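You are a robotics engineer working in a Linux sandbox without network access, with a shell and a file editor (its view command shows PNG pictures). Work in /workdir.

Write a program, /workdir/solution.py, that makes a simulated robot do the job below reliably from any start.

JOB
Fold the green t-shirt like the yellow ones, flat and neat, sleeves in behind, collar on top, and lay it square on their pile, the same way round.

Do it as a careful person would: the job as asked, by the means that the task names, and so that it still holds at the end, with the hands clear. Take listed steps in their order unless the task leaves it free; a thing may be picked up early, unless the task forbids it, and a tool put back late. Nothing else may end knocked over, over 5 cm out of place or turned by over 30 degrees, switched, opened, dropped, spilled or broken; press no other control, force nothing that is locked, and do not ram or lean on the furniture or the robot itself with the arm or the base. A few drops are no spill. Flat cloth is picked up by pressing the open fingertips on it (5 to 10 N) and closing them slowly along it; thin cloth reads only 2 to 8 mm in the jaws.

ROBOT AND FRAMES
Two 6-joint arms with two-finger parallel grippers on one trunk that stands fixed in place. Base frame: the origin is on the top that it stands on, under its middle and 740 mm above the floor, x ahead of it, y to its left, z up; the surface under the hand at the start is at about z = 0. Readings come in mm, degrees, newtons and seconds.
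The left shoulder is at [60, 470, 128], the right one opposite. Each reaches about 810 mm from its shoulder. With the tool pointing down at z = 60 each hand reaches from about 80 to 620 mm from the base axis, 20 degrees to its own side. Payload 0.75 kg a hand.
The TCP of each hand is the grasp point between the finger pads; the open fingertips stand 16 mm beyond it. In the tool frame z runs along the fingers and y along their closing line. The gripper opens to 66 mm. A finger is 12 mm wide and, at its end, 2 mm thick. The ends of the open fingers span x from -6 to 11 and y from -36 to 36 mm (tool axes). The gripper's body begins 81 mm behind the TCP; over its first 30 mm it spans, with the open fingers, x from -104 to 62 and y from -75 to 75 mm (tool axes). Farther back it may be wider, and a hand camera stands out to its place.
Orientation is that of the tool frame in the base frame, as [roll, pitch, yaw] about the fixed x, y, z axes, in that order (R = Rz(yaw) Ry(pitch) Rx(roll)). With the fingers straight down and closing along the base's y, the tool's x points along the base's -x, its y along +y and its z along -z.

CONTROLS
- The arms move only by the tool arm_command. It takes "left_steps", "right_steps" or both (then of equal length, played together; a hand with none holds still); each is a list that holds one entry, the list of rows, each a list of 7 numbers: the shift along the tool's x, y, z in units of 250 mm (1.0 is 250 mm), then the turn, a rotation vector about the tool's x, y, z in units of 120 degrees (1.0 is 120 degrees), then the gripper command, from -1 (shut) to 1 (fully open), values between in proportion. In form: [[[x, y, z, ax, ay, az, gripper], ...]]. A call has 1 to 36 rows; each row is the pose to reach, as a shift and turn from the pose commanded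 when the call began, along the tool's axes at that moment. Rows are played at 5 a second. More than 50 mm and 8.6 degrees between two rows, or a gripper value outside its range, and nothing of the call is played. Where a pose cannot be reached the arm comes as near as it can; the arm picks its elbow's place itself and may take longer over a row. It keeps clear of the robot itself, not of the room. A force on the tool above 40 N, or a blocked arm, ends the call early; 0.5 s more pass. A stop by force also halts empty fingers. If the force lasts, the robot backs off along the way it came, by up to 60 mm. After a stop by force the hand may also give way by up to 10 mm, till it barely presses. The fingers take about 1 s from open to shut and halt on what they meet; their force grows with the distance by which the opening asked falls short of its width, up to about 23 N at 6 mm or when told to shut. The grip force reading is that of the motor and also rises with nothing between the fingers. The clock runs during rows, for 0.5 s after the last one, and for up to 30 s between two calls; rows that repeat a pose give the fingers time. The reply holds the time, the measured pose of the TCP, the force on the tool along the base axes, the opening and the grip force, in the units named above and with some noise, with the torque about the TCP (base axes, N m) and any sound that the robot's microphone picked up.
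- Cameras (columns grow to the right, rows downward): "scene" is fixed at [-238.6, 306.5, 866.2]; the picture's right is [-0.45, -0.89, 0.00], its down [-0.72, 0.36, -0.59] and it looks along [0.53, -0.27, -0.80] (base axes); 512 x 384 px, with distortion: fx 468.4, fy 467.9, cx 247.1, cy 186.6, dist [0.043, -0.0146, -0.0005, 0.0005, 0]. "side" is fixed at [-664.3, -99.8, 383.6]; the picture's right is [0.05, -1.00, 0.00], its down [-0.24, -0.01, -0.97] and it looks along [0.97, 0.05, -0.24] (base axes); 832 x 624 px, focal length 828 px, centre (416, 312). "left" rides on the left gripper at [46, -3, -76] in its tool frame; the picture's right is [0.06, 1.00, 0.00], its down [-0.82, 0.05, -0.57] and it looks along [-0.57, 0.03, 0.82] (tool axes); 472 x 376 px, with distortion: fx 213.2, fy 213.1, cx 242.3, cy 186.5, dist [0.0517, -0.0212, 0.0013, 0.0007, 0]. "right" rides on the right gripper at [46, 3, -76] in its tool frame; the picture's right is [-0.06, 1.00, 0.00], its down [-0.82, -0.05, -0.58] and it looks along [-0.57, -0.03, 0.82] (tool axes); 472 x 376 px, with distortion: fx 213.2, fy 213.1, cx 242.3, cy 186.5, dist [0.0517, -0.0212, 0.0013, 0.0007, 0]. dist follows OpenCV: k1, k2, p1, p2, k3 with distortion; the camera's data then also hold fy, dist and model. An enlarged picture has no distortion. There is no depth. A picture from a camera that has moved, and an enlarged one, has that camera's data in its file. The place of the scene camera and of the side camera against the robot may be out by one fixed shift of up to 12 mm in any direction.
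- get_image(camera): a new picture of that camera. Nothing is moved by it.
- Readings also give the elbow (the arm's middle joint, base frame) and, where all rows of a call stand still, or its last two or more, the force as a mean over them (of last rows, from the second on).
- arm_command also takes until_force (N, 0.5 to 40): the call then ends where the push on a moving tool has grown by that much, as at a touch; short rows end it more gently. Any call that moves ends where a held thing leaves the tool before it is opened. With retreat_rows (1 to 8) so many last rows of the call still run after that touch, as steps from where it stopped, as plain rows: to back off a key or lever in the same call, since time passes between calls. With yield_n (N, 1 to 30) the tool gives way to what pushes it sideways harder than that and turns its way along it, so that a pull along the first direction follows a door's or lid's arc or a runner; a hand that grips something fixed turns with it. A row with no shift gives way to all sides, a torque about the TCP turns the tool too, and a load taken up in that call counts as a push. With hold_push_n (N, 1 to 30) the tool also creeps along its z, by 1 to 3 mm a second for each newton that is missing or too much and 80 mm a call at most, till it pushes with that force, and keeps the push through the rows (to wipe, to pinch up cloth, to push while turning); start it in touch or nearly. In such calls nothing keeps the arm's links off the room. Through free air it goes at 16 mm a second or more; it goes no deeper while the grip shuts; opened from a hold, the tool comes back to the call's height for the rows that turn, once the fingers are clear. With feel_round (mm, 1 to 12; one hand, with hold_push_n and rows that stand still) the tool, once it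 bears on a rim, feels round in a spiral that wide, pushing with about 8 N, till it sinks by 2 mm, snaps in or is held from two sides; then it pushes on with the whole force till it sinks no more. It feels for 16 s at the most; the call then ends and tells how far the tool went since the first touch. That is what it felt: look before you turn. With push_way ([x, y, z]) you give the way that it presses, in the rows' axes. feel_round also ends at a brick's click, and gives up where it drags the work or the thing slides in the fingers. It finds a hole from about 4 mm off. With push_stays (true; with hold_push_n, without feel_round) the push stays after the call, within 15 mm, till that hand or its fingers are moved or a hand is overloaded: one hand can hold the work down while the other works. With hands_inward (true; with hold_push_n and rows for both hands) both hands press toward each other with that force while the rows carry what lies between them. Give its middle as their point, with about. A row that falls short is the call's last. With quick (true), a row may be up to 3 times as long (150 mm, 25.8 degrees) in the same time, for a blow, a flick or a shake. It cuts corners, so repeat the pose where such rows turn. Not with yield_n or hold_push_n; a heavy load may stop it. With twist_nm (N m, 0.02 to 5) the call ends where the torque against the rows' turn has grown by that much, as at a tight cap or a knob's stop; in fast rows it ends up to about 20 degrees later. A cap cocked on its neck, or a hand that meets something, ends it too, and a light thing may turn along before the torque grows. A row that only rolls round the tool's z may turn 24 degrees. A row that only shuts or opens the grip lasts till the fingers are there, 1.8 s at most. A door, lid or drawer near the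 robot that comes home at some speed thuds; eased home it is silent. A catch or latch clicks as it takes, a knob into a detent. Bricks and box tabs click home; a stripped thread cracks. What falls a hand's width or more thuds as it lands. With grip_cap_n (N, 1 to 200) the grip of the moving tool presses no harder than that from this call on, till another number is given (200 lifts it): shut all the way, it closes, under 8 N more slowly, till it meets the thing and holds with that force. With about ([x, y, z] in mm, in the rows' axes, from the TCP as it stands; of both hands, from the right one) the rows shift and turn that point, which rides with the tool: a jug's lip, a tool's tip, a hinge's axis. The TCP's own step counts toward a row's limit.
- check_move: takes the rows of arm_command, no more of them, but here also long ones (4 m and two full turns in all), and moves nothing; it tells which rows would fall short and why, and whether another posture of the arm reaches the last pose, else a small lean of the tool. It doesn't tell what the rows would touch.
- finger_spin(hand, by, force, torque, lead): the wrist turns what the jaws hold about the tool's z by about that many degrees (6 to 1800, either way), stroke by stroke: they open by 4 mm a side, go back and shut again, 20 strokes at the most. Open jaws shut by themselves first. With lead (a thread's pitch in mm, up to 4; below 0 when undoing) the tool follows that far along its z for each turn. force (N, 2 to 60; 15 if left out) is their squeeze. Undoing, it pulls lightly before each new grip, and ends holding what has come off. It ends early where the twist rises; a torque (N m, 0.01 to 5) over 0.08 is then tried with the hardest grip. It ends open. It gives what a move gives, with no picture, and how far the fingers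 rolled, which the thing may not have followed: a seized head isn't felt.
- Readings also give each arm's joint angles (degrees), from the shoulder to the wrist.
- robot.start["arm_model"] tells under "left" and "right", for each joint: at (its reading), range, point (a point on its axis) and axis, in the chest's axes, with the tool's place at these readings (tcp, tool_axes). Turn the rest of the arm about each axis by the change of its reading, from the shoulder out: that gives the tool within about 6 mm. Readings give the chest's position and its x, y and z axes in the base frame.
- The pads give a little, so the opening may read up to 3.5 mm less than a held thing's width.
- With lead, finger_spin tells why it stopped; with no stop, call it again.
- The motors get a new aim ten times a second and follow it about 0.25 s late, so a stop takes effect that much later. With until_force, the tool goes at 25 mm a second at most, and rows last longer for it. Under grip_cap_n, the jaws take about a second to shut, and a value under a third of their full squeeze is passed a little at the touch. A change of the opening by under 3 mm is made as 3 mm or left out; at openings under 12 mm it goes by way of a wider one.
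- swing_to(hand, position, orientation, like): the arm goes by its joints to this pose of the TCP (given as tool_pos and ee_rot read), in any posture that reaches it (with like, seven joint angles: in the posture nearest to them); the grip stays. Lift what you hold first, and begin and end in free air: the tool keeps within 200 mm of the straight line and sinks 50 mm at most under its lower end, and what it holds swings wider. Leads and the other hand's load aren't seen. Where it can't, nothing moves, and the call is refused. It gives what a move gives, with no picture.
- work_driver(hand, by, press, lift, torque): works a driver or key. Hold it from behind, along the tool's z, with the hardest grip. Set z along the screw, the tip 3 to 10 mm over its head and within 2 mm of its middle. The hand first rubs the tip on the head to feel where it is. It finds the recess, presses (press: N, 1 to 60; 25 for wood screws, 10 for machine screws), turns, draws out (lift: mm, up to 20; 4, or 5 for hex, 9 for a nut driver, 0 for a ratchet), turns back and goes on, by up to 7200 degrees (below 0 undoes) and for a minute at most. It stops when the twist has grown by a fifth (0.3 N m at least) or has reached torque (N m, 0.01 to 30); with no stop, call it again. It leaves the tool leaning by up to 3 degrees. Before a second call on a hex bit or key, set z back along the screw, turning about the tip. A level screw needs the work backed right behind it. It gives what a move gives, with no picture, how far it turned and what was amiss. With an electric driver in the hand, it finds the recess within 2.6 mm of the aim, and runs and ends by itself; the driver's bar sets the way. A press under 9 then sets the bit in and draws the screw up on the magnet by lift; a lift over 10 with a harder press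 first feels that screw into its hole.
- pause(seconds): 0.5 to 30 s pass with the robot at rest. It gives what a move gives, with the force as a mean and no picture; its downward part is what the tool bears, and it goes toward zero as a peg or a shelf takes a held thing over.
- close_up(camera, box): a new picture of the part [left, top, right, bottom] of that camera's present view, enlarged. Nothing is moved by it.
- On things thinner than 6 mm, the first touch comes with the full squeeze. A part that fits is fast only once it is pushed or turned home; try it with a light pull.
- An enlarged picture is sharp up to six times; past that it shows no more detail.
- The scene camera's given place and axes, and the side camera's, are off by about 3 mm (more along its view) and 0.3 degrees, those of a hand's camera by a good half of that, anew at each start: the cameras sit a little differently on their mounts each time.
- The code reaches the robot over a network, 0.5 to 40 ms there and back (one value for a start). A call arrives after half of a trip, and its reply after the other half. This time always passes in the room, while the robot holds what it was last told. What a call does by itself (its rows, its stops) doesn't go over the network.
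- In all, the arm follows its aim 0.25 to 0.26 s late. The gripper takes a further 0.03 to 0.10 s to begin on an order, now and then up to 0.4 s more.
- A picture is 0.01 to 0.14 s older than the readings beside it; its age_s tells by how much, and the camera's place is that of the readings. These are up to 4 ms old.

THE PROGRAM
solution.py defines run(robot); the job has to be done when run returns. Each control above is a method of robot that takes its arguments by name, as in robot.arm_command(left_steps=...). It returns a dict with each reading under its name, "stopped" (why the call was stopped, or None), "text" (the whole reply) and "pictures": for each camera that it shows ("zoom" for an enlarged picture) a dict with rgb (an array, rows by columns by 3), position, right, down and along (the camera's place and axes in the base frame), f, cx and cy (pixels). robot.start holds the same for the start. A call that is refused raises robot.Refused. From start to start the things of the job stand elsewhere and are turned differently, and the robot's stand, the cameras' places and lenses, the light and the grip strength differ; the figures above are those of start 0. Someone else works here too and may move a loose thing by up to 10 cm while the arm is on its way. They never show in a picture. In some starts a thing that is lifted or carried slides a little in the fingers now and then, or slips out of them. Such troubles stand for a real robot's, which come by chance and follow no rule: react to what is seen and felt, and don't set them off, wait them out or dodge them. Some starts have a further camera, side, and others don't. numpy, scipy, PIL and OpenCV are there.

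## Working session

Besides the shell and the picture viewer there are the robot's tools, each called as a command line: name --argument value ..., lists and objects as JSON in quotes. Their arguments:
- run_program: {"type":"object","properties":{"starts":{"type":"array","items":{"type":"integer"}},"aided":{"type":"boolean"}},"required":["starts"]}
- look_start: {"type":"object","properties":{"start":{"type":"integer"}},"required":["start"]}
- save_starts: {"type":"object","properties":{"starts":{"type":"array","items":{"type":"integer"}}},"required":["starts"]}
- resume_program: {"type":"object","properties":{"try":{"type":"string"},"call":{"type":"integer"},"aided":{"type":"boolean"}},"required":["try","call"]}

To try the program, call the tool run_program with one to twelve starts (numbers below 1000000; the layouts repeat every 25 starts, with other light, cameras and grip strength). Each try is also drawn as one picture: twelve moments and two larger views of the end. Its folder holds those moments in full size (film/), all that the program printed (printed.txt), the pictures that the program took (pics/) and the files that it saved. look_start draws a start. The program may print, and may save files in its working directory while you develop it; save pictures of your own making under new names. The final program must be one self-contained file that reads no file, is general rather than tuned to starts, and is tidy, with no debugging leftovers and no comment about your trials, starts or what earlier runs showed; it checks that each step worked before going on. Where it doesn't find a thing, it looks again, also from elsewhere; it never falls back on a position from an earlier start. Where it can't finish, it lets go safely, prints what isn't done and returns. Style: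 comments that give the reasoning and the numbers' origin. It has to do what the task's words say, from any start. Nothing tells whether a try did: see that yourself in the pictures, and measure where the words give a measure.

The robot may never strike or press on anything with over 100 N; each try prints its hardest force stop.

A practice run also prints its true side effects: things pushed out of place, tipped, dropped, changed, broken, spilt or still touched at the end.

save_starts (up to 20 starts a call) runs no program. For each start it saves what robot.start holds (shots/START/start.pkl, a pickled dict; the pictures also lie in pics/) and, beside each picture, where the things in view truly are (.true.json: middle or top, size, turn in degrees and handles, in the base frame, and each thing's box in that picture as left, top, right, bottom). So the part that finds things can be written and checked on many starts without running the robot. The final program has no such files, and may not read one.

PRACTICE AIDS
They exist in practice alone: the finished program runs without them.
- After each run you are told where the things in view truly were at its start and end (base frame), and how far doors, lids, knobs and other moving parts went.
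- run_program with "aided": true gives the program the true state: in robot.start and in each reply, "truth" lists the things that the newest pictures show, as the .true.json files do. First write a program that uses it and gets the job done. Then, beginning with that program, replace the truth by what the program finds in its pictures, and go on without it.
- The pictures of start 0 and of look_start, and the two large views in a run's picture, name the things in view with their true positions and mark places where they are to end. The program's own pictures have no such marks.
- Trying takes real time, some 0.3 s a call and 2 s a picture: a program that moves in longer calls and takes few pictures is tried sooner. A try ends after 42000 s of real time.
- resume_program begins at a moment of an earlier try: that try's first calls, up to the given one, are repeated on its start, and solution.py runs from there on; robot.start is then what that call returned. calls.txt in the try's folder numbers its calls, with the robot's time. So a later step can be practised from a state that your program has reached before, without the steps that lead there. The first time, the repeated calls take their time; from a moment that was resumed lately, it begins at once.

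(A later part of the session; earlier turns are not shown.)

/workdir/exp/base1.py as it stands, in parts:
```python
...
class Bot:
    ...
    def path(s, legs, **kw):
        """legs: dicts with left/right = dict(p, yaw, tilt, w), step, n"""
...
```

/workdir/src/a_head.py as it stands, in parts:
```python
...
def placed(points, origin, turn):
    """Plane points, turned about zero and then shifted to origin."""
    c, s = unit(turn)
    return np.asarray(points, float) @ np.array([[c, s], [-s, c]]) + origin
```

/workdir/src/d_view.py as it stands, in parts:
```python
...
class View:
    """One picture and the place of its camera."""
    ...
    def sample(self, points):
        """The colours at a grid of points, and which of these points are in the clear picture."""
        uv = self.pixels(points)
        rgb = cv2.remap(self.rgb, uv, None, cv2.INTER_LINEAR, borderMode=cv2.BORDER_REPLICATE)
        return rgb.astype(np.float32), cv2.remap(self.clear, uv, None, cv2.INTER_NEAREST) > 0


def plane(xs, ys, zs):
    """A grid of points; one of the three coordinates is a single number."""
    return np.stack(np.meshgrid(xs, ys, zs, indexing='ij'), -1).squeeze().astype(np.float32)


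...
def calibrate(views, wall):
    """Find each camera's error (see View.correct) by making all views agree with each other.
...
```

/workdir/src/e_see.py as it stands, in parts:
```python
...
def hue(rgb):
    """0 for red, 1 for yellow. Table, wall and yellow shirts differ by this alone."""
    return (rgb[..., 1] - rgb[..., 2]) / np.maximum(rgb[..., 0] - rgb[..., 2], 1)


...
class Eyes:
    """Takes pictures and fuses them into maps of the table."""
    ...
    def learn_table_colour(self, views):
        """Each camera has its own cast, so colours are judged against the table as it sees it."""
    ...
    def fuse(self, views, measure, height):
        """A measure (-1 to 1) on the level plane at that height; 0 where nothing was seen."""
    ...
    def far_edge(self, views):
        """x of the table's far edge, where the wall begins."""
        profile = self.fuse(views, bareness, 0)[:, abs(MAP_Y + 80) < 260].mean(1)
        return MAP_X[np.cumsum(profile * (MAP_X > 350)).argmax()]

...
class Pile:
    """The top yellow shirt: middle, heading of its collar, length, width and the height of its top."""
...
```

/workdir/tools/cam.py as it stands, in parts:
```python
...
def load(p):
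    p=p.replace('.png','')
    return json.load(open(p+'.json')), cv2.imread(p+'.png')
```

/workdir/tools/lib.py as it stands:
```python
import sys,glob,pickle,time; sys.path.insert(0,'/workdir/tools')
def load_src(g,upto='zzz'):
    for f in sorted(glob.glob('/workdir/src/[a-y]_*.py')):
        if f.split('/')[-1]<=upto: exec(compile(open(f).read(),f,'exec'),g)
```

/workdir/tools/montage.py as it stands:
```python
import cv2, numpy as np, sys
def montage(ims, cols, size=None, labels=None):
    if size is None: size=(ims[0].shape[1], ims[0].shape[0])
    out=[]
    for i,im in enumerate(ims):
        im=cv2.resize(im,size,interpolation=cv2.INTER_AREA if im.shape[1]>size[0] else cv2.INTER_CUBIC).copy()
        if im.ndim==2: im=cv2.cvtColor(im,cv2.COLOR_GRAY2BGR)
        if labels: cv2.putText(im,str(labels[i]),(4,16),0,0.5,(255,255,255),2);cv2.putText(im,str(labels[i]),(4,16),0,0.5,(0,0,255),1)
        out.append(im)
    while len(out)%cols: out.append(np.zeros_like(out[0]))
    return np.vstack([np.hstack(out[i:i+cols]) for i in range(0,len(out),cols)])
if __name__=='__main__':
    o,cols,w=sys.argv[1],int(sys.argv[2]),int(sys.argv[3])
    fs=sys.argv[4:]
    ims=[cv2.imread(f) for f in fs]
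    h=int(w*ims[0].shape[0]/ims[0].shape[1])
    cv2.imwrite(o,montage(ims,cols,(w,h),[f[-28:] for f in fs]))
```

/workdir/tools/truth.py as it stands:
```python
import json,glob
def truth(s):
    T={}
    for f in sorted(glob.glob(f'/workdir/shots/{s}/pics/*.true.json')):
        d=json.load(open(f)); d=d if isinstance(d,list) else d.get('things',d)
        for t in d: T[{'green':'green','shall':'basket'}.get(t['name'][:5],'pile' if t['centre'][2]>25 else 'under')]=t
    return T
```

run_program --starts '[3,4,6,7,10,11,13,16,17,20,24,27]' --aided true

```text
start 3: the program ran to its end; ended at 22 s after 30 calls; force stops 0; side effects: none; picture: runs/008_start3/film.png
truly, at the start (base frame, mm): green t-shirt middle [2.0, 219.0, 22.0], its own corners (two of the hem, then the upper outer ends) [[33.0, 173.0, 3.0], [-5.0, 222.0, 2.0], [58.0, 262.0, 1.0], [-105.0, 157.0, 2.0]], the middle of its top edge [-40.0, 259.0, 2.0], 22% lying open; shallow washing basket middle [400.0, 520.0, 35.0], turned -90.0 degrees; folded yellow t-shirt middle [60.0, -239.0, 31.0], turned -103.0 degrees
truly, at the end (base frame, mm): green t-shirt middle [2.0, 219.0, 22.0], its own corners (two of the hem, then the upper outer ends) [[33.0, 173.0, 3.0], [-5.0, 222.0, 2.0], [58.0, 262.0, 1.0], [-105.0, 157.0, 2.0]], the middle of its top edge [-40.0, 259.0, 2.0], 22% lying open; folded yellow t-shirt middle [60.0, -239.0, 31.0], turned -103.0 degrees; shallow washing basket middle [400.0, 520.0, 35.0], turned -90.0 degrees; folded yellow t-shirt middle [59.0, -238.0, 10.0], turned -105.0 degrees

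start 4: the program ran to its end; ended at 22 s after 30 calls; force stops 0; side effects: none; picture: runs/008_start4/film.png
truly, at the start (base frame, mm): green t-shirt middle [171.0, 125.0, 22.0], its own corners (two of the hem, then the upper outer ends) [[184.0, 71.0, 3.0], [166.0, 130.0, 2.0], [238.0, 145.0, 1.0], [50.0, 104.0, 2.0]], the middle of its top edge [146.0, 176.0, 2.0], 22% lying open; shallow washing basket middle [450.0, 420.0, 35.0], turned -90.0 degrees
truly, at the end (base frame, mm): green t-shirt middle [171.0, 125.0, 22.0], its own corners (two of the hem, then the upper outer ends) [[184.0, 71.0, 3.0], [166.0, 130.0, 2.0], [238.0, 145.0, 1.0], [50.0, 104.0, 2.0]], the middle of its top edge [146.0, 176.0, 2.0], 22% lying open; shallow washing basket middle [450.0, 420.0, 35.0], turned -90.0 degrees; folded yellow t-shirt middle [58.0, -198.0, 31.0], turned -68.0 degrees; folded yellow t-shirt middle [56.0, -194.0, 10.0], turned -71.0 degrees

start 6: the program ran to its end; ended at 23 s after 30 calls; force stops 0; side effects: none; picture: runs/008_start6/film.png
truly, at the start (base frame, mm): green t-shirt middle [141.0, 182.0, 22.0], its own corners (two of the hem, then the upper outer ends) [[167.0, 133.0, 3.0], [135.0, 186.0, 2.0], [202.0, 218.0, 1.0], [28.0, 133.0, 2.0]], the middle of its top edge [104.0, 226.0, 2.0], 22% lying open; shallow washing basket middle [500.0, 470.0, 35.0], turned -90.0 degrees; folded yellow t-shirt middle [111.0, -215.0, 31.0], turned -67.0 degrees; folded yellow t-shirt middle [108.0, -213.0, 10.0], turned -70.0 degrees
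truly, at the end (base frame, mm): green t-shirt middle [141.0, 182.0, 22.0], its own corners (two of the hem, then the upper outer ends) [[167.0, 133.0, 3.0], [135.0, 186.0, 2.0], [202.0, 218.0, 1.0], [28.0, 133.0, 2.0]], the middle of its top edge [104.0, 226.0, 2.0], 22% lying open; folded yellow t-shirt middle [111.0, -215.0, 31.0], turned -67.0 degrees; folded yellow t-shirt middle [108.0, -213.0, 10.0], turned -70.0 degrees; shallow washing basket middle [500.0, 470.0, 35.0], turned -90.0 degrees

start 7: the program ran to its end; ended at 23 s after 30 calls; force stops 0; side effects: none; picture: runs/008_start7/film.png
truly, at the start (base frame, mm): green t-shirt middle [94.0, 193.0, 22.0], its own corners (two of the hem, then the upper outer ends) [[110.0, 140.0, 3.0], [89.0, 198.0, 2.0], [160.0, 217.0, 1.0], [-26.0, 166.0, 2.0]], the middle of its top edge [66.0, 244.0, 2.0], 22% lying open; shallow washing basket middle [450.0, 520.0, 35.0], turned -90.0 degrees; folded yellow t-shirt middle [105.0, -251.0, 31.0], turned -107.0 degrees; folded yellow t-shirt middle [103.0, -247.0, 10.0], turned -110.0 degrees
truly, at the end (base frame, mm): green t-shirt middle [94.0, 193.0, 22.0], its own corners (two of the hem, then the upper outer ends) [[110.0, 140.0, 3.0], [89.0, 198.0, 2.0], [160.0, 217.0, 1.0], [-26.0, 166.0, 2.0]], the middle of its top edge [66.0, 244.0, 2.0], 22% lying open; folded yellow t-shirt middle [105.0, -251.0, 31.0], turned -107.0 degrees; folded yellow t-shirt middle [103.0, -247.0, 10.0], turned -110.0 degrees; shallow washing basket middle [450.0, 520.0, 35.0], turned -90.0 degrees

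start 10: the program ran to its end; ended at 23 s after 30 calls; force stops 0; side effects: none; picture: runs/008_start10/film.png
truly, at the start (base frame, mm): green t-shirt middle [134.0, 182.0, 22.0], its own corners (two of the hem, then the upper outer ends) [[176.0, 145.0, 3.0], [127.0, 183.0, 2.0], [177.0, 237.0, 1.0], [47.0, 95.0, 2.0]], the middle of its top edge [83.0, 209.0, 2.0], 21% lying open; folded yellow t-shirt middle [197.0, -137.0, 31.0], turned -81.0 degrees; folded yellow t-shirt middle [197.0, -128.0, 10.0], turned -84.0 degrees; shallow washing basket middle [500.0, 470.0, 35.0], turned -90.0 degrees
truly, at the end (base frame, mm): green t-shirt middle [134.0, 182.0, 22.0], its own corners (two of the hem, then the upper outer ends) [[176.0, 145.0, 3.0], [127.0, 183.0, 2.0], [177.0, 237.0, 1.0], [47.0, 95.0, 2.0]], the middle of its top edge [83.0, 209.0, 2.0], 21% lying open; folded yellow t-shirt middle [197.0, -137.0, 31.0], turned -81.0 degrees; folded yellow t-shirt middle [197.0, -128.0, 10.0], turned -84.0 degrees; shallow washing basket middle [500.0, 470.0, 35.0], turned -90.0 degrees

start 11: the program ran to its end; ended at 22 s after 30 calls; force stops 0; side effects: none; picture: runs/008_start11/film.png
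truly, at the start (base frame, mm): green t-shirt middle [219.0, 147.0, 22.0], its own corners (two of the hem, then the upper outer ends) [[229.0, 93.0, 3.0], [215.0, 153.0, 2.0], [287.0, 164.0, 1.0], [97.0, 133.0, 2.0]], the middle of its top edge [197.0, 200.0, 2.0], 22% lying open; folded yellow t-shirt middle [153.0, -191.0, 31.0], turned -72.0 degrees; folded yellow t-shirt middle [152.0, -184.0, 10.0], turned -75.0 degrees; shallow washing basket middle [500.0, 420.0, 35.0], turned -90.0 degrees
truly, at the end (base frame, mm): green t-shirt middle [219.0, 147.0, 22.0], its own corners (two of the hem, then the upper outer ends) [[229.0, 93.0, 3.0], [215.0, 153.0, 2.0], [287.0, 164.0, 1.0], [97.0, 133.0, 2.0]], the middle of its top edge [197.0, 200.0, 2.0], 22% lying open; folded yellow t-shirt middle [153.0, -191.0, 31.0], turned -72.0 degrees; folded yellow t-shirt middle [152.0, -184.0, 10.0], turned -75.0 degrees; shallow washing basket middle [500.0, 420.0, 35.0], turned -90.0 degrees

start 13: the program ran to its end; ended at 22 s after 30 calls; force stops 0; side effects: none; picture: runs/008_start13/film.png
truly, at the start (base frame, mm): green t-shirt middle [221.0, 47.0, 22.0], its own corners (two of the hem, then the upper outer ends) [[238.0, -6.0, 3.0], [216.0, 52.0, 2.0], [287.0, 71.0, 1.0], [102.0, 19.0, 2.0]], the middle of its top edge [193.0, 97.0, 2.0], 22% lying open; folded yellow t-shirt middle [196.0, -228.0, 31.0], turned -75.0 degrees; folded yellow t-shirt middle [195.0, -219.0, 10.0], turned -77.0 degrees; shallow washing basket middle [500.0, 370.0, 35.0], turned -90.0 degrees
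truly, at the end (base frame, mm): green t-shirt middle [221.0, 47.0, 22.0], its own corners (two of the hem, then the upper outer ends) [[238.0, -6.0, 3.0], [216.0, 52.0, 2.0], [287.0, 71.0, 1.0], [102.0, 19.0, 2.0]], the middle of its top edge [193.0, 97.0, 2.0], 22% lying open; folded yellow t-shirt middle [196.0, -228.0, 31.0], turned -75.0 degrees; folded yellow t-shirt middle [195.0, -219.0, 10.0], turned -77.0 degrees; shallow washing basket middle [500.0, 370.0, 35.0], turned -90.0 degrees

start 16: the program ran to its end; ended at 23 s after 30 calls; force stops 0; side effects: none; picture: runs/008_start16/film.png
truly, at the start (base frame, mm): green t-shirt middle [200.0, 2.0, 22.0], its own corners (two of the hem, then the upper outer ends) [[218.0, -50.0, 3.0], [195.0, 7.0, 2.0], [266.0, 28.0, 1.0], [81.0, -28.0, 2.0]], the middle of its top edge [171.0, 52.0, 2.0], 22% lying open; folded yellow t-shirt middle [134.0, -237.0, 31.0], turned -109.0 degrees; folded yellow t-shirt middle [132.0, -231.0, 10.0], turned -111.0 degrees; shallow washing basket middle [500.0, 370.0, 35.0], turned -90.0 degrees
truly, at the end (base frame, mm): green t-shirt middle [200.0, 2.0, 22.0], its own corners (two of the hem, then the upper outer ends) [[218.0, -50.0, 3.0], [195.0, 7.0, 2.0], [266.0, 28.0, 1.0], [81.0, -28.0, 2.0]], the middle of its top edge [171.0, 52.0, 2.0], 22% lying open; folded yellow t-shirt middle [134.0, -237.0, 31.0], turned -109.0 degrees; folded yellow t-shirt middle [132.0, -231.0, 10.0], turned -111.0 degrees; shallow washing basket middle [500.0, 370.0, 35.0], turned -90.0 degrees

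start 17: the program ran to its end; ended at 22 s after 30 calls; force stops 0; side effects: none; picture: runs/008_start17/film.png
truly, at the start (base frame, mm): green t-shirt middle [164.0, 207.0, 22.0], its own corners (two of the hem, then the upper outer ends) [[193.0, 160.0, 3.0], [158.0, 210.0, 2.0], [222.0, 247.0, 1.0], [55.0, 150.0, 2.0]], the middle of its top edge [124.0, 248.0, 2.0], 22% lying open; shallow washing basket middle [450.0, 520.0, 35.0], turned -90.0 degrees; folded yellow t-shirt middle [94.0, -188.0, 31.0], turned -73.0 degrees
truly, at the end (base frame, mm): green t-shirt middle [164.0, 207.0, 22.0], its own corners (two of the hem, then the upper outer ends) [[193.0, 160.0, 3.0], [158.0, 210.0, 2.0], [222.0, 247.0, 1.0], [55.0, 150.0, 2.0]], the middle of its top edge [124.0, 248.0, 2.0], 22% lying open; folded yellow t-shirt middle [94.0, -188.0, 31.0], turned -73.0 degrees; folded yellow t-shirt middle [92.0, -181.0, 10.0], turned -76.0 degrees; shallow washing basket middle [450.0, 520.0, 35.0], turned -90.0 degrees

start 20: the program ran to its end; ended at 23 s after 30 calls; force stops 0; side effects: none; picture: runs/008_start20/film.png
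truly, at the start (base frame, mm): green t-shirt middle [178.0, 128.0, 22.0], its own corners (two of the hem, then the upper outer ends) [[208.0, 81.0, 3.0], [172.0, 131.0, 2.0], [235.0, 169.0, 1.0], [70.0, 69.0, 2.0]], the middle of its top edge [137.0, 169.0, 2.0], 22% lying open; shallow washing basket middle [450.0, 420.0, 35.0], turned -90.0 degrees; folded yellow t-shirt middle [150.0, -204.0, 31.0], turned -62.0 degrees; folded yellow t-shirt middle [146.0, -205.0, 10.0], turned -64.0 degrees
truly, at the end (base frame, mm): green t-shirt middle [178.0, 128.0, 22.0], its own corners (two of the hem, then the upper outer ends) [[208.0, 81.0, 3.0], [172.0, 131.0, 2.0], [235.0, 169.0, 1.0], [70.0, 69.0, 2.0]], the middle of its top edge [137.0, 169.0, 2.0], 22% lying open; folded yellow t-shirt middle [150.0, -204.0, 31.0], turned -62.0 degrees; shallow washing basket middle [450.0, 420.0, 35.0], turned -90.0 degrees; folded yellow t-shirt middle [146.0, -205.0, 10.0], turned -64.0 degrees

start 24: the program ran to its end; ended at 23 s after 30 calls; force stops 0; side effects: none; picture: runs/008_start24/film.png
truly, at the start (base frame, mm): green t-shirt middle [212.0, 155.0, 22.0], its own corners (two of the hem, then the upper outer ends) [[224.0, 100.0, 3.0], [208.0, 160.0, 2.0], [280.0, 173.0, 1.0], [91.0, 136.0, 2.0]], the middle of its top edge [188.0, 207.0, 2.0], 22% lying open; shallow washing basket middle [500.0, 470.0, 35.0], turned -90.0 degrees; folded yellow t-shirt middle [230.0, -156.0, 31.0], turned -67.0 degrees; folded yellow t-shirt middle [227.0, -154.0, 10.0], turned -69.0 degrees
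truly, at the end (base frame, mm): green t-shirt middle [212.0, 155.0, 22.0], its own corners (two of the hem, then the upper outer ends) [[224.0, 100.0, 3.0], [208.0, 160.0, 2.0], [280.0, 173.0, 1.0], [91.0, 136.0, 2.0]], the middle of its top edge [188.0, 207.0, 2.0], 22% lying open; folded yellow t-shirt middle [230.0, -156.0, 31.0], turned -67.0 degrees; folded yellow t-shirt middle [227.0, -154.0, 10.0], turned -69.0 degrees; shallow washing basket middle [500.0, 470.0, 35.0], turned -90.0 degrees

start 27: the program ran to its end; ended at 22 s after 30 calls; force stops 0; side effects: none; picture: runs/008_start27/film.png
truly, at the start (base frame, mm): green t-shirt middle [202.0, 30.0, 22.0], its own corners (two of the hem, then the upper outer ends) [[226.0, -20.0, 3.0], [196.0, 34.0, 2.0], [264.0, 63.0, 1.0], [88.0, -16.0, 2.0]], the middle of its top edge [167.0, 75.0, 2.0], 22% lying open; folded yellow t-shirt middle [184.0, -238.0, 31.0], turned -99.0 degrees; folded yellow t-shirt middle [182.0, -240.0, 10.0], turned -102.0 degrees; shallow washing basket middle [500.0, 370.0, 35.0], turned -90.0 degrees
truly, at the end (base frame, mm): green t-shirt middle [202.0, 30.0, 22.0], its own corners (two of the hem, then the upper outer ends) [[226.0, -20.0, 3.0], [196.0, 34.0, 2.0], [264.0, 63.0, 1.0], [88.0, -16.0, 2.0]], the middle of its top edge [167.0, 75.0, 2.0], 22% lying open; folded yellow t-shirt middle [184.0, -238.0, 31.0], turned -99.0 degrees; folded yellow t-shirt middle [182.0, -240.0, 10.0], turned -102.0 degrees; shallow washing basket middle [500.0, 370.0, 35.0], turned -90.0 degrees
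```

```bash
cd /workdir; cat runs/008_start3/log.txt; cat runs/008_start27/log.txt | head -9
```

```text
2.0 [array([-1.5,  5.3, -0.1]), array([-1.2, -4. ,  0.1])]
3.5 [array([ 3.2,  1.7, -9.5]), array([  3.2,  -0.7, -11.5])]
6.2 [array([ 0.7, -1.6, -9.8]), array([  1.2,   1.4, -11.6])]
8.7 [array([ 0.4, -2.7, -9.2]), array([-0.1,  2.9, -9.8])]
11.4 [array([-3.1,  0.1, -0.9]), array([-2.3, -0.6,  0.1])]
13.2 [array([-1.1,  1.4, -0.9]), array([-1. , -2.4,  0.1])]
15.2 [array([ 3.4, -5.2, -4. ]), array([ 3.1,  4.1, -4.3])]
16.7 [array([ 2.3, -2.2, -4. ]), array([ 2.5,  1. , -4.2])]
time: 20.5
left_tool_pos: [299.1, 299.3, 319.6]
left_ee_rot: [179.7, 0.9, 139.6]
left_ft_force: [0.3, -0.4, 1.5]
left_ft_torque: [-0.12, -0.14, -0.06]
left_gripper_width: 66.0
left_grip_force: 0.0
left_joint angles: [35.7, -10.6, 0.0, 84.1, -0.3, 105.6, -4.7]
left_elbow: [62.8, 467.9, 433.9]
right_tool_pos: [430.7, -192.1, 312.1]
right_ee_rot: [-179.6, -1.1, -139.9]
right_ft_force: [-0.6, 0.2, -0.5]
right_ft_torque: [-0.12, 0.16, -0.01]
right_gripper_width: 66.0
right_grip_force: 0.1
right_joint angles: [37.0, 35.5, 0.0, 18.9, -0.6, 126.7, -3.5]
right_elbow: [238.1, -335.9, 338.1]
right hand out of reach, approached as far as the arm can: row 5 (row 5: joint 5 at its end (1 is at the shoulder); short by 30.0 mm and 0.0 degrees)
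right joints allow a turn about the tool's z of: [170.0, -170.0]
chest position: [0.1, -0.0, 128.0]
chest axes: [[1.0, 0.0, 0.0], [0.0, 1.0, 0.0], [0.0, 0.0, 1.0]
time: 21.2
left_tool_pos: [299.1, 299.4, 319.5]
left_ee_rot: [179.7, 0.9, 139.7]
left_ft_force: [-0.5, -0.1, 1.8]
left_mean force: [-0.3, -0.53, 1.85]
left_ft_torque: [-0.14, -0.15, -0.01]
left_gripper_width: 66.0
left_grip_force: 0.0
left_joint angles: [35.7, -10.6, 0.0, 84.1, -0.3, 105.6, -4.7]
left_elbow: [62.8, 467.9, 433.9]
right_tool_pos: [434.8, -188.8, 304.5]
right_ee_rot: [-179.6, -1.4, -139.9]
right_ft_force: [8.1, 5.8, 3.9]
right_mean force: [6.83, 4.64, 4.18]
right_ft_torque: [-0.17, 0.16, 0.02]
right_gripper_width: 66.0
right_grip_force: 0.1
right_joint angles: [37.1, 36.9, 0.0, 18.2, -0.6, 126.3, -3.5]
right_elbow: [242.1, -333.0, 331.8]
right joints allow a turn about the tool's z of: [170.0, -170.0]
chest position: [0.1, -0.0, 128.0]
chest axes: [[1.0, 0.0, 0.0], [0.0, 1.0, 0.0], [0.0, 0.0, 1.0]]
time: 22.5
left_tool_pos: [299.1, 299.4, 319.2]
left_ee_rot: [179.7, 0.8, 139.7]
left_ft_force: [-0.2, -1.1, 1.7]
left_ft_torque: [-0.13, -0.11, -0.03]
left_gripper_width: 66.0
left_grip_force: 0.0
left_joint angles: [35.7, -10.6, 0.0, 84.2, -0.3, 105.7, -4.7]
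left_elbow: [62.8, 467.9, 433.9]
right_tool_pos: [342.7, -263.4, 310.1]
right_ee_rot: [-179.5, -0.2, -139.8]
right_ft_force: [5.6, 4.6, 4.5]
right_ft_torque: [0.08, -0.16, -0.04]
right_gripper_width: 66.0
right_grip_force: 0.1
right_joint angles: [36.4, 0.5, 0.0, 73.5, -0.5, 106.2, -3.9]
right_elbow: [110.0, -433.2, 428.0]
right joints allow a turn about the tool's z of: [170.0, -170.0]
chest position: [0.1, -0.0, 128.0]
chest axes: [[1.0, 0.0, 0.0], [0.0, 1.0, 0.0], [0.0, 0.0, 1.0]]
2.0 [array([-1.5,  1.9,  0.3]), array([ 3.7,  0.9, -7.3])]
3.8 [array([ 2.5,  0.4, -8.3]), array([ 2.6,  0.8, -6.5])]
6.4 [array([ 1.4, -1.1, -7.4]), array([ 2.4,  0. , -6.6])]
8.9 [array([-0.4, -0.3, -6.1]), array([-0.3,  1. , -5.1])]
11.4 [array([-4.3,  1.3,  1.3]), array([-1.8, -0.5,  3.8])]
13.2 [array([-0.1,  4.5,  1.2]), array([-2. , -4.4,  3.1])]
15.1 [array([ 3.9, -2.3, -5.7]), array([ 3.8,  1.4, -0.7])]
16.6 [array([ 3.9,  0.5, -4.7]), array([ 2.9, -1.6, -0.7])]
time: 20.5
```

```bash
cd /workdir && cat > tools/rec.py <<'EOF'
import sys; sys.path.insert(0,'/workdir/tools')
from lib import *
def undump(View,ds):
    out=[]
    for d in ds:
        v=View.__new__(View); v.__dict__.update(d); out.append(v)
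    return out
class FakeRobot:
    start={'pictures':{'scene':0,'left':0,'right':0,'side':0}}
class FakeArms:
    robot=FakeRobot()
EOF
cat > /tmp/t4.py <<'EOF'
import sys; sys.path.insert(0,'/workdir/tools')
from rec import *; load_src(globals())
from montage import montage
V=undump(View,pickle.load(open('runs/008_start3/views.pkl','rb'))[0])
cv2.imwrite('view/a.png',montage([v.rgb[...,::-1] for v in V],4,(472,376),[f'{i} {v.camera}' for i,v in enumerate(V)]))
EOF
python3 /tmp/t4.py
```

```text
(no output)
```

View /workdir/view/a.png

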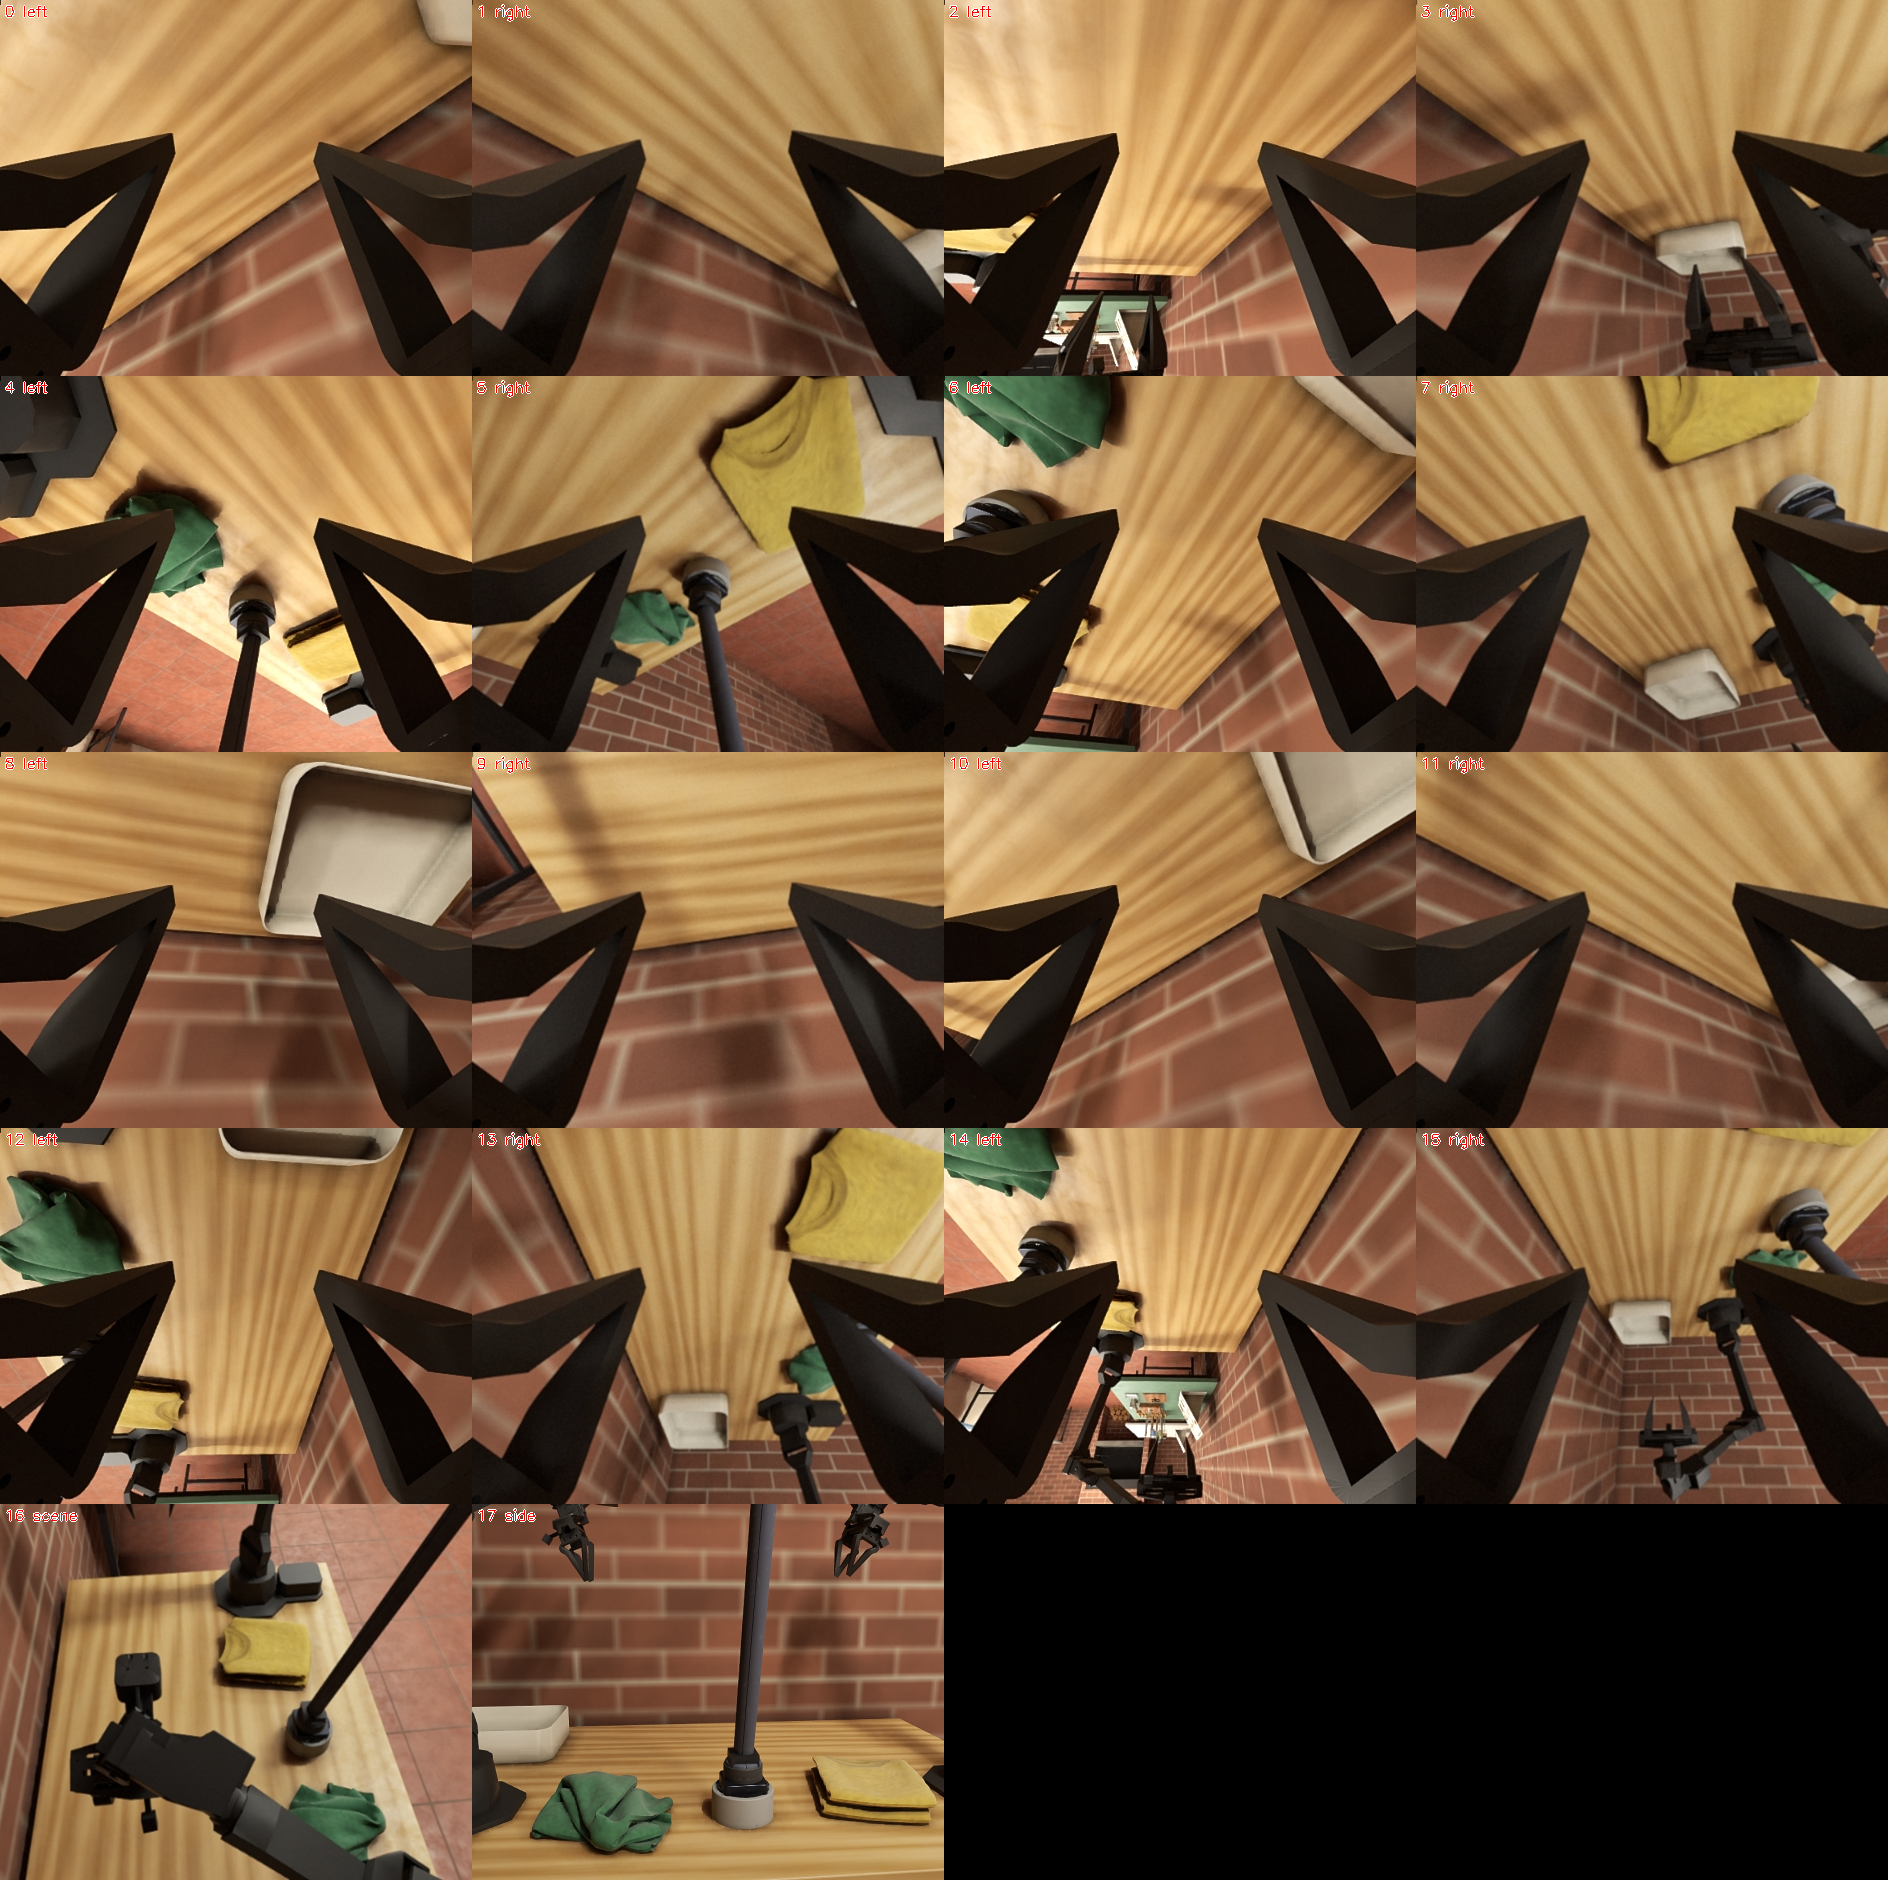

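```bash
cd /workdir && cat > /tmp/t5.py <<'EOF'
import sys; sys.path.insert(0,'/workdir/tools')
from rec import *; load_src(globals())
from montage import montage
from truth import truth
import os
np.set_printoptions(precision=1,suppress=True,linewidth=220)
ims=[]
for s in map(int,sys.argv[1:]):
    V=undump(View,pickle.load(open(f'runs/008_start{s}/views.pkl','rb'))[0])
    e=Eyes(FakeArms()); e.learn_table_colour(V); t=time.time()
    far=e.far_edge(V); t1=time.time()-t
    err,n=calibrate(V,far+15); far2=e.far_edge(V); t2=time.time()-t
    pickle.dump(([dict(vars(v)) for v in V],err,far2),open(f'/tmp/cal{s}.pkl','wb'))
    T=truth(s); tp=T.get('pile') or truth(s%25+25).get('pile') if s%25<7 else T.get('pile')
    p=Pile(e,V)
    print(s,'far',far,far2,'b',T['basket']['centre'][0],'n',n,'t %.1f %.1f %.1f'%(t1,t2,time.time()-t),'pile',p.middle,round(p.heading,1),round(p.length),round(p.width),p.top,'true',tp and (tp['centre'],tp['yaw']+90),flush=True)
    print('   ',err['left'][6:],err['right'][6:])
EOF
(python3 /tmp/t5.py 3 4 6 7 10 11 > /tmp/o1 2>&1 & python3 /tmp/t5.py 13 16 17 20 24 27 > /tmp/o2 2>&1; wait); cat /tmp/o1 /tmp/o2
```

```text
3 far 572.5 587.5 b 400.0 n 930 t 1.6 14.0 18.4 pile [  62.6 -235.8] -11.3 225 181 39.0 true ([60.0, -239.0, 31.0], -13.0)
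    [-0.9 -0.1 -0.6  3.7  0.1  0.6] [-0.6 -0.5 -0.   3.6 -3.  -0.8]
4 far 617.5 632.5 b 450.0 n 543 t 1.5 16.1 20.9 pile [  46.7 -205.6] 21.8 235 183 41.0 true None
    [-0.2 -0.5 -0.5 -0.5 -0.8 -1.9] [-0.2 -0.2 -0.7 -1.8  2.1  2. ]
6 far 680.0 677.5 b 500.0 n 949 t 1.6 13.7 17.9 pile [ 107.9 -213.5] 23.6 225 180 37.0 true ([111.0, -215.0, 31.0], 23.0)
    [ 0.7 -0.3  0.3 -1.8 -1.2 -3.1] [-1.6 -0.5  0.5  4.9 -1.2 -3.4]
7 far 620.0 630.0 b 450.0 n 966 t 1.6 17.0 21.5 pile [  99.2 -251.2] -17.4 217 183 33.0 true ([105.0, -251.0, 31.0], -17.0)
    [-0.3 -0.4  0.1 -0.5 -1.5 -1.4] [ 0.4  0.2 -0.5 -2.   1.3  3.4]
10 far 655.0 682.5 b 500.0 n 586 t 1.7 15.3 20.1 pile [ 181.4 -137.2] 8.7 197 183 35.0 true ([197.0, -137.0, 31.0], 9.0)
    [-1.8 -0.  -0.9  4.6  1.4 -2.5] [ 1.2 -0.1 -0.2 -2.6 -0.6  3.1]
11 far 677.5 680.0 b 500.0 n 811 t 1.6 15.4 20.1 pile [ 149.7 -190.6] 17.1 220 184 35.0 true ([153.0, -191.0, 31.0], 18.0)
    [ 0.2  0.1 -0.4 -2.  -1.7  1.6] [ 0.4  0.2 -0.3 -2.   1.1 -4.5]
13 far 692.5 675.0 b 500.0 n 1016 t 1.4 14.1 18.1 pile [ 186.6 -223.1] 13.1 217 184 35.0 true ([196.0, -228.0, 31.0], 15.0)
    [ 0.8 -0.3 -0.1 -3.8 -0.6  0.6] [-1.8 -0.6  0.3  4.8  0.9 -1.8]
16 far 695.0 677.5 b 500.0 n 781 t 1.6 15.7 20.1 pile [ 125.6 -231.9] -18.4 228 181 37.0 true ([134.0, -237.0, 31.0], -19.0)
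    [ 0.4 -0.1 -0.3 -2.8 -0.3 -0.3] [-0.8  0.1 -0.2  2.2  1.3 -2.7]
17 far 622.5 632.5 b 450.0 n 921 t 1.5 13.9 18.5 pile [  92.4 -182.6] 17.1 220 183 37.0 true ([94.0, -188.0, 31.0], 17.0)
    [-1.5  0.3 -0.6  3.9 -0.8 -1.1] [-0.8 -0.1 -0.5  3.6 -1.   3.7]
20 far 647.5 637.5 b 450.0 n 1078 t 1.5 14.1 18.6 pile [ 147. -199.] 26.6 217 184 31.0 true ([150.0, -204.0, 31.0], 28.0)
    [-0.5 -0.5  0.2 -0.9 -4.6 -1.5] [-2.1 -0.3 -0.5  3.9  1.4  0.8]
24 far 675.0 682.5 b 500.0 n 1097 t 1.6 14.9 19.6 pile [ 216.9 -159.7] 21.8 199 180 37.0 true ([230.0, -156.0, 31.0], 23.0)
    [-0.6 -0.1 -0.4  1.4 -0.6 -1.3] [-0.5 -0.  -0.8  1.   0.8  2.8]
27 far 672.5 687.5 b 500.0 n 740 t 1.6 15.1 20.0 pile [ 183.3 -235.9] -9.2 217 183 35.0 true ([184.0, -238.0, 31.0], -9.0)
    [ 0.3 -0.  -0.9 -1.6 -0.6 -2.5] [ 0.8 -0.2 -0.4 -1.7 -0.2 -3. ]
```

```bash
cd /workdir && cat > /tmp/t6.py <<'EOF'
import sys; sys.path.insert(0,'/workdir/tools')
from rec import *; load_src(globals())
from montage import montage
ims=[]
def show(m): return np.uint8(np.clip(m*127+128,0,255))[::-1,::-1]
for s in map(int,sys.argv[1:]):
    d,err,far=pickle.load(open(f'/tmp/cal{s}.pkl','rb')); V=undump(View,d)
    e=Eyes(FakeArms()); e.learn_table_colour(V)
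    y=e.fuse(V,yellowness,38); g=e.fuse(V,greenness,20); p=e.fuse(V,paleness,45)
    ims.append(np.dstack([show(p),show(g),show(y)]))
cv2.imwrite('view/a.png',montage(ims,4,None,sys.argv[1:]))
EOF
python3 /tmp/t6.py 3 4 6 7 10 11 13 16 17 20 24 27
```

```text
(no output)
```

View /workdir/view/a.png

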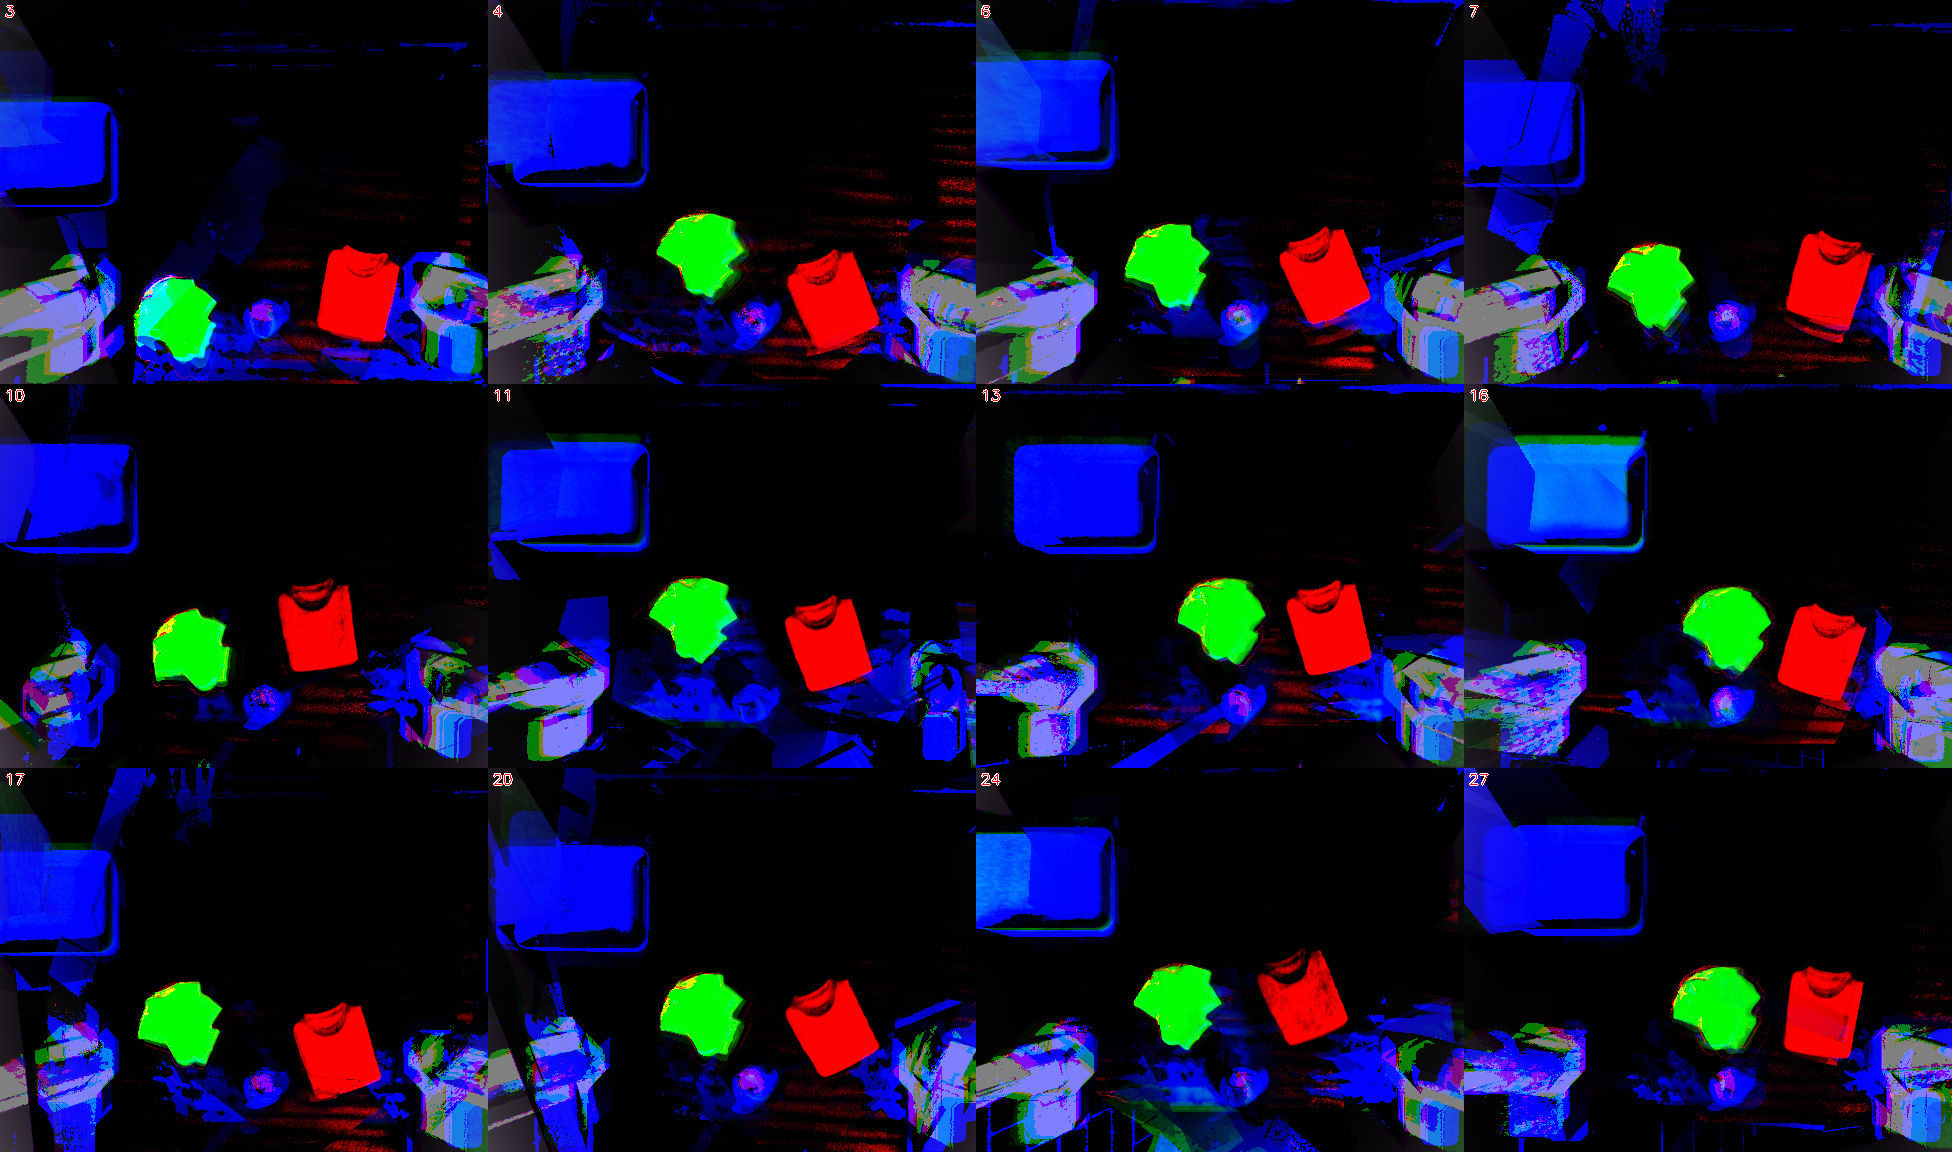

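```bash
cd /workdir && cat > /tmp/t7.py <<'EOF'
import sys; sys.path.insert(0,'/workdir/tools')
from rec import *; load_src(globals())
from montage import montage
from truth import truth
ims=[]
for s in (3,6,10,24,13,27):
    d,err,far=pickle.load(open(f'/tmp/cal{s}.pkl','rb')); V=undump(View,d)
    e=Eyes(FakeArms()); e.learn_table_colour(V)
    tp=truth(s)['pile']; c=np.array(tp['centre'][:2]); hd=tp['yaw']+90
    grid=plane(np.arange(-160,160,1.),np.arange(-160,160,1.),38); ab=grid[...,:2].copy(); grid[...,:2]=placed(grid[...,:2],c,hd)
    sc=np.zeros((320,320,3),np.uint8)
    for k in (5,13):
        rgb,seen=V[k].sample(grid); im=np.uint8(rgb*seen[...,None])[::-1,::-1,::-1].copy()
        cv2.rectangle(im,(160-94,160-114),(160+94,160+114),(255,0,0),1); ims.append(im)
        ins=seen&(abs(ab[...,1])<78)&(ab[...,0]>-100)&(ab[...,0]<85); out=seen&((abs(ab[...,1])>100)|(abs(ab[...,0])>120))
        for m,col in((out,(255,128,0)),(ins,(0,255,255))):
            p=rgb[m][::7]; x=np.clip(p[:,0]*1.25,0,319).astype(int); y=np.clip(319-(hue(p)-.3)*500,0,319).astype(int); sc[y,x]=col
    ims.append(sc)
cv2.imwrite('view/a.png',montage(ims,6))
EOF
python3 /tmp/t7.py
```

```text
(no output)
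```

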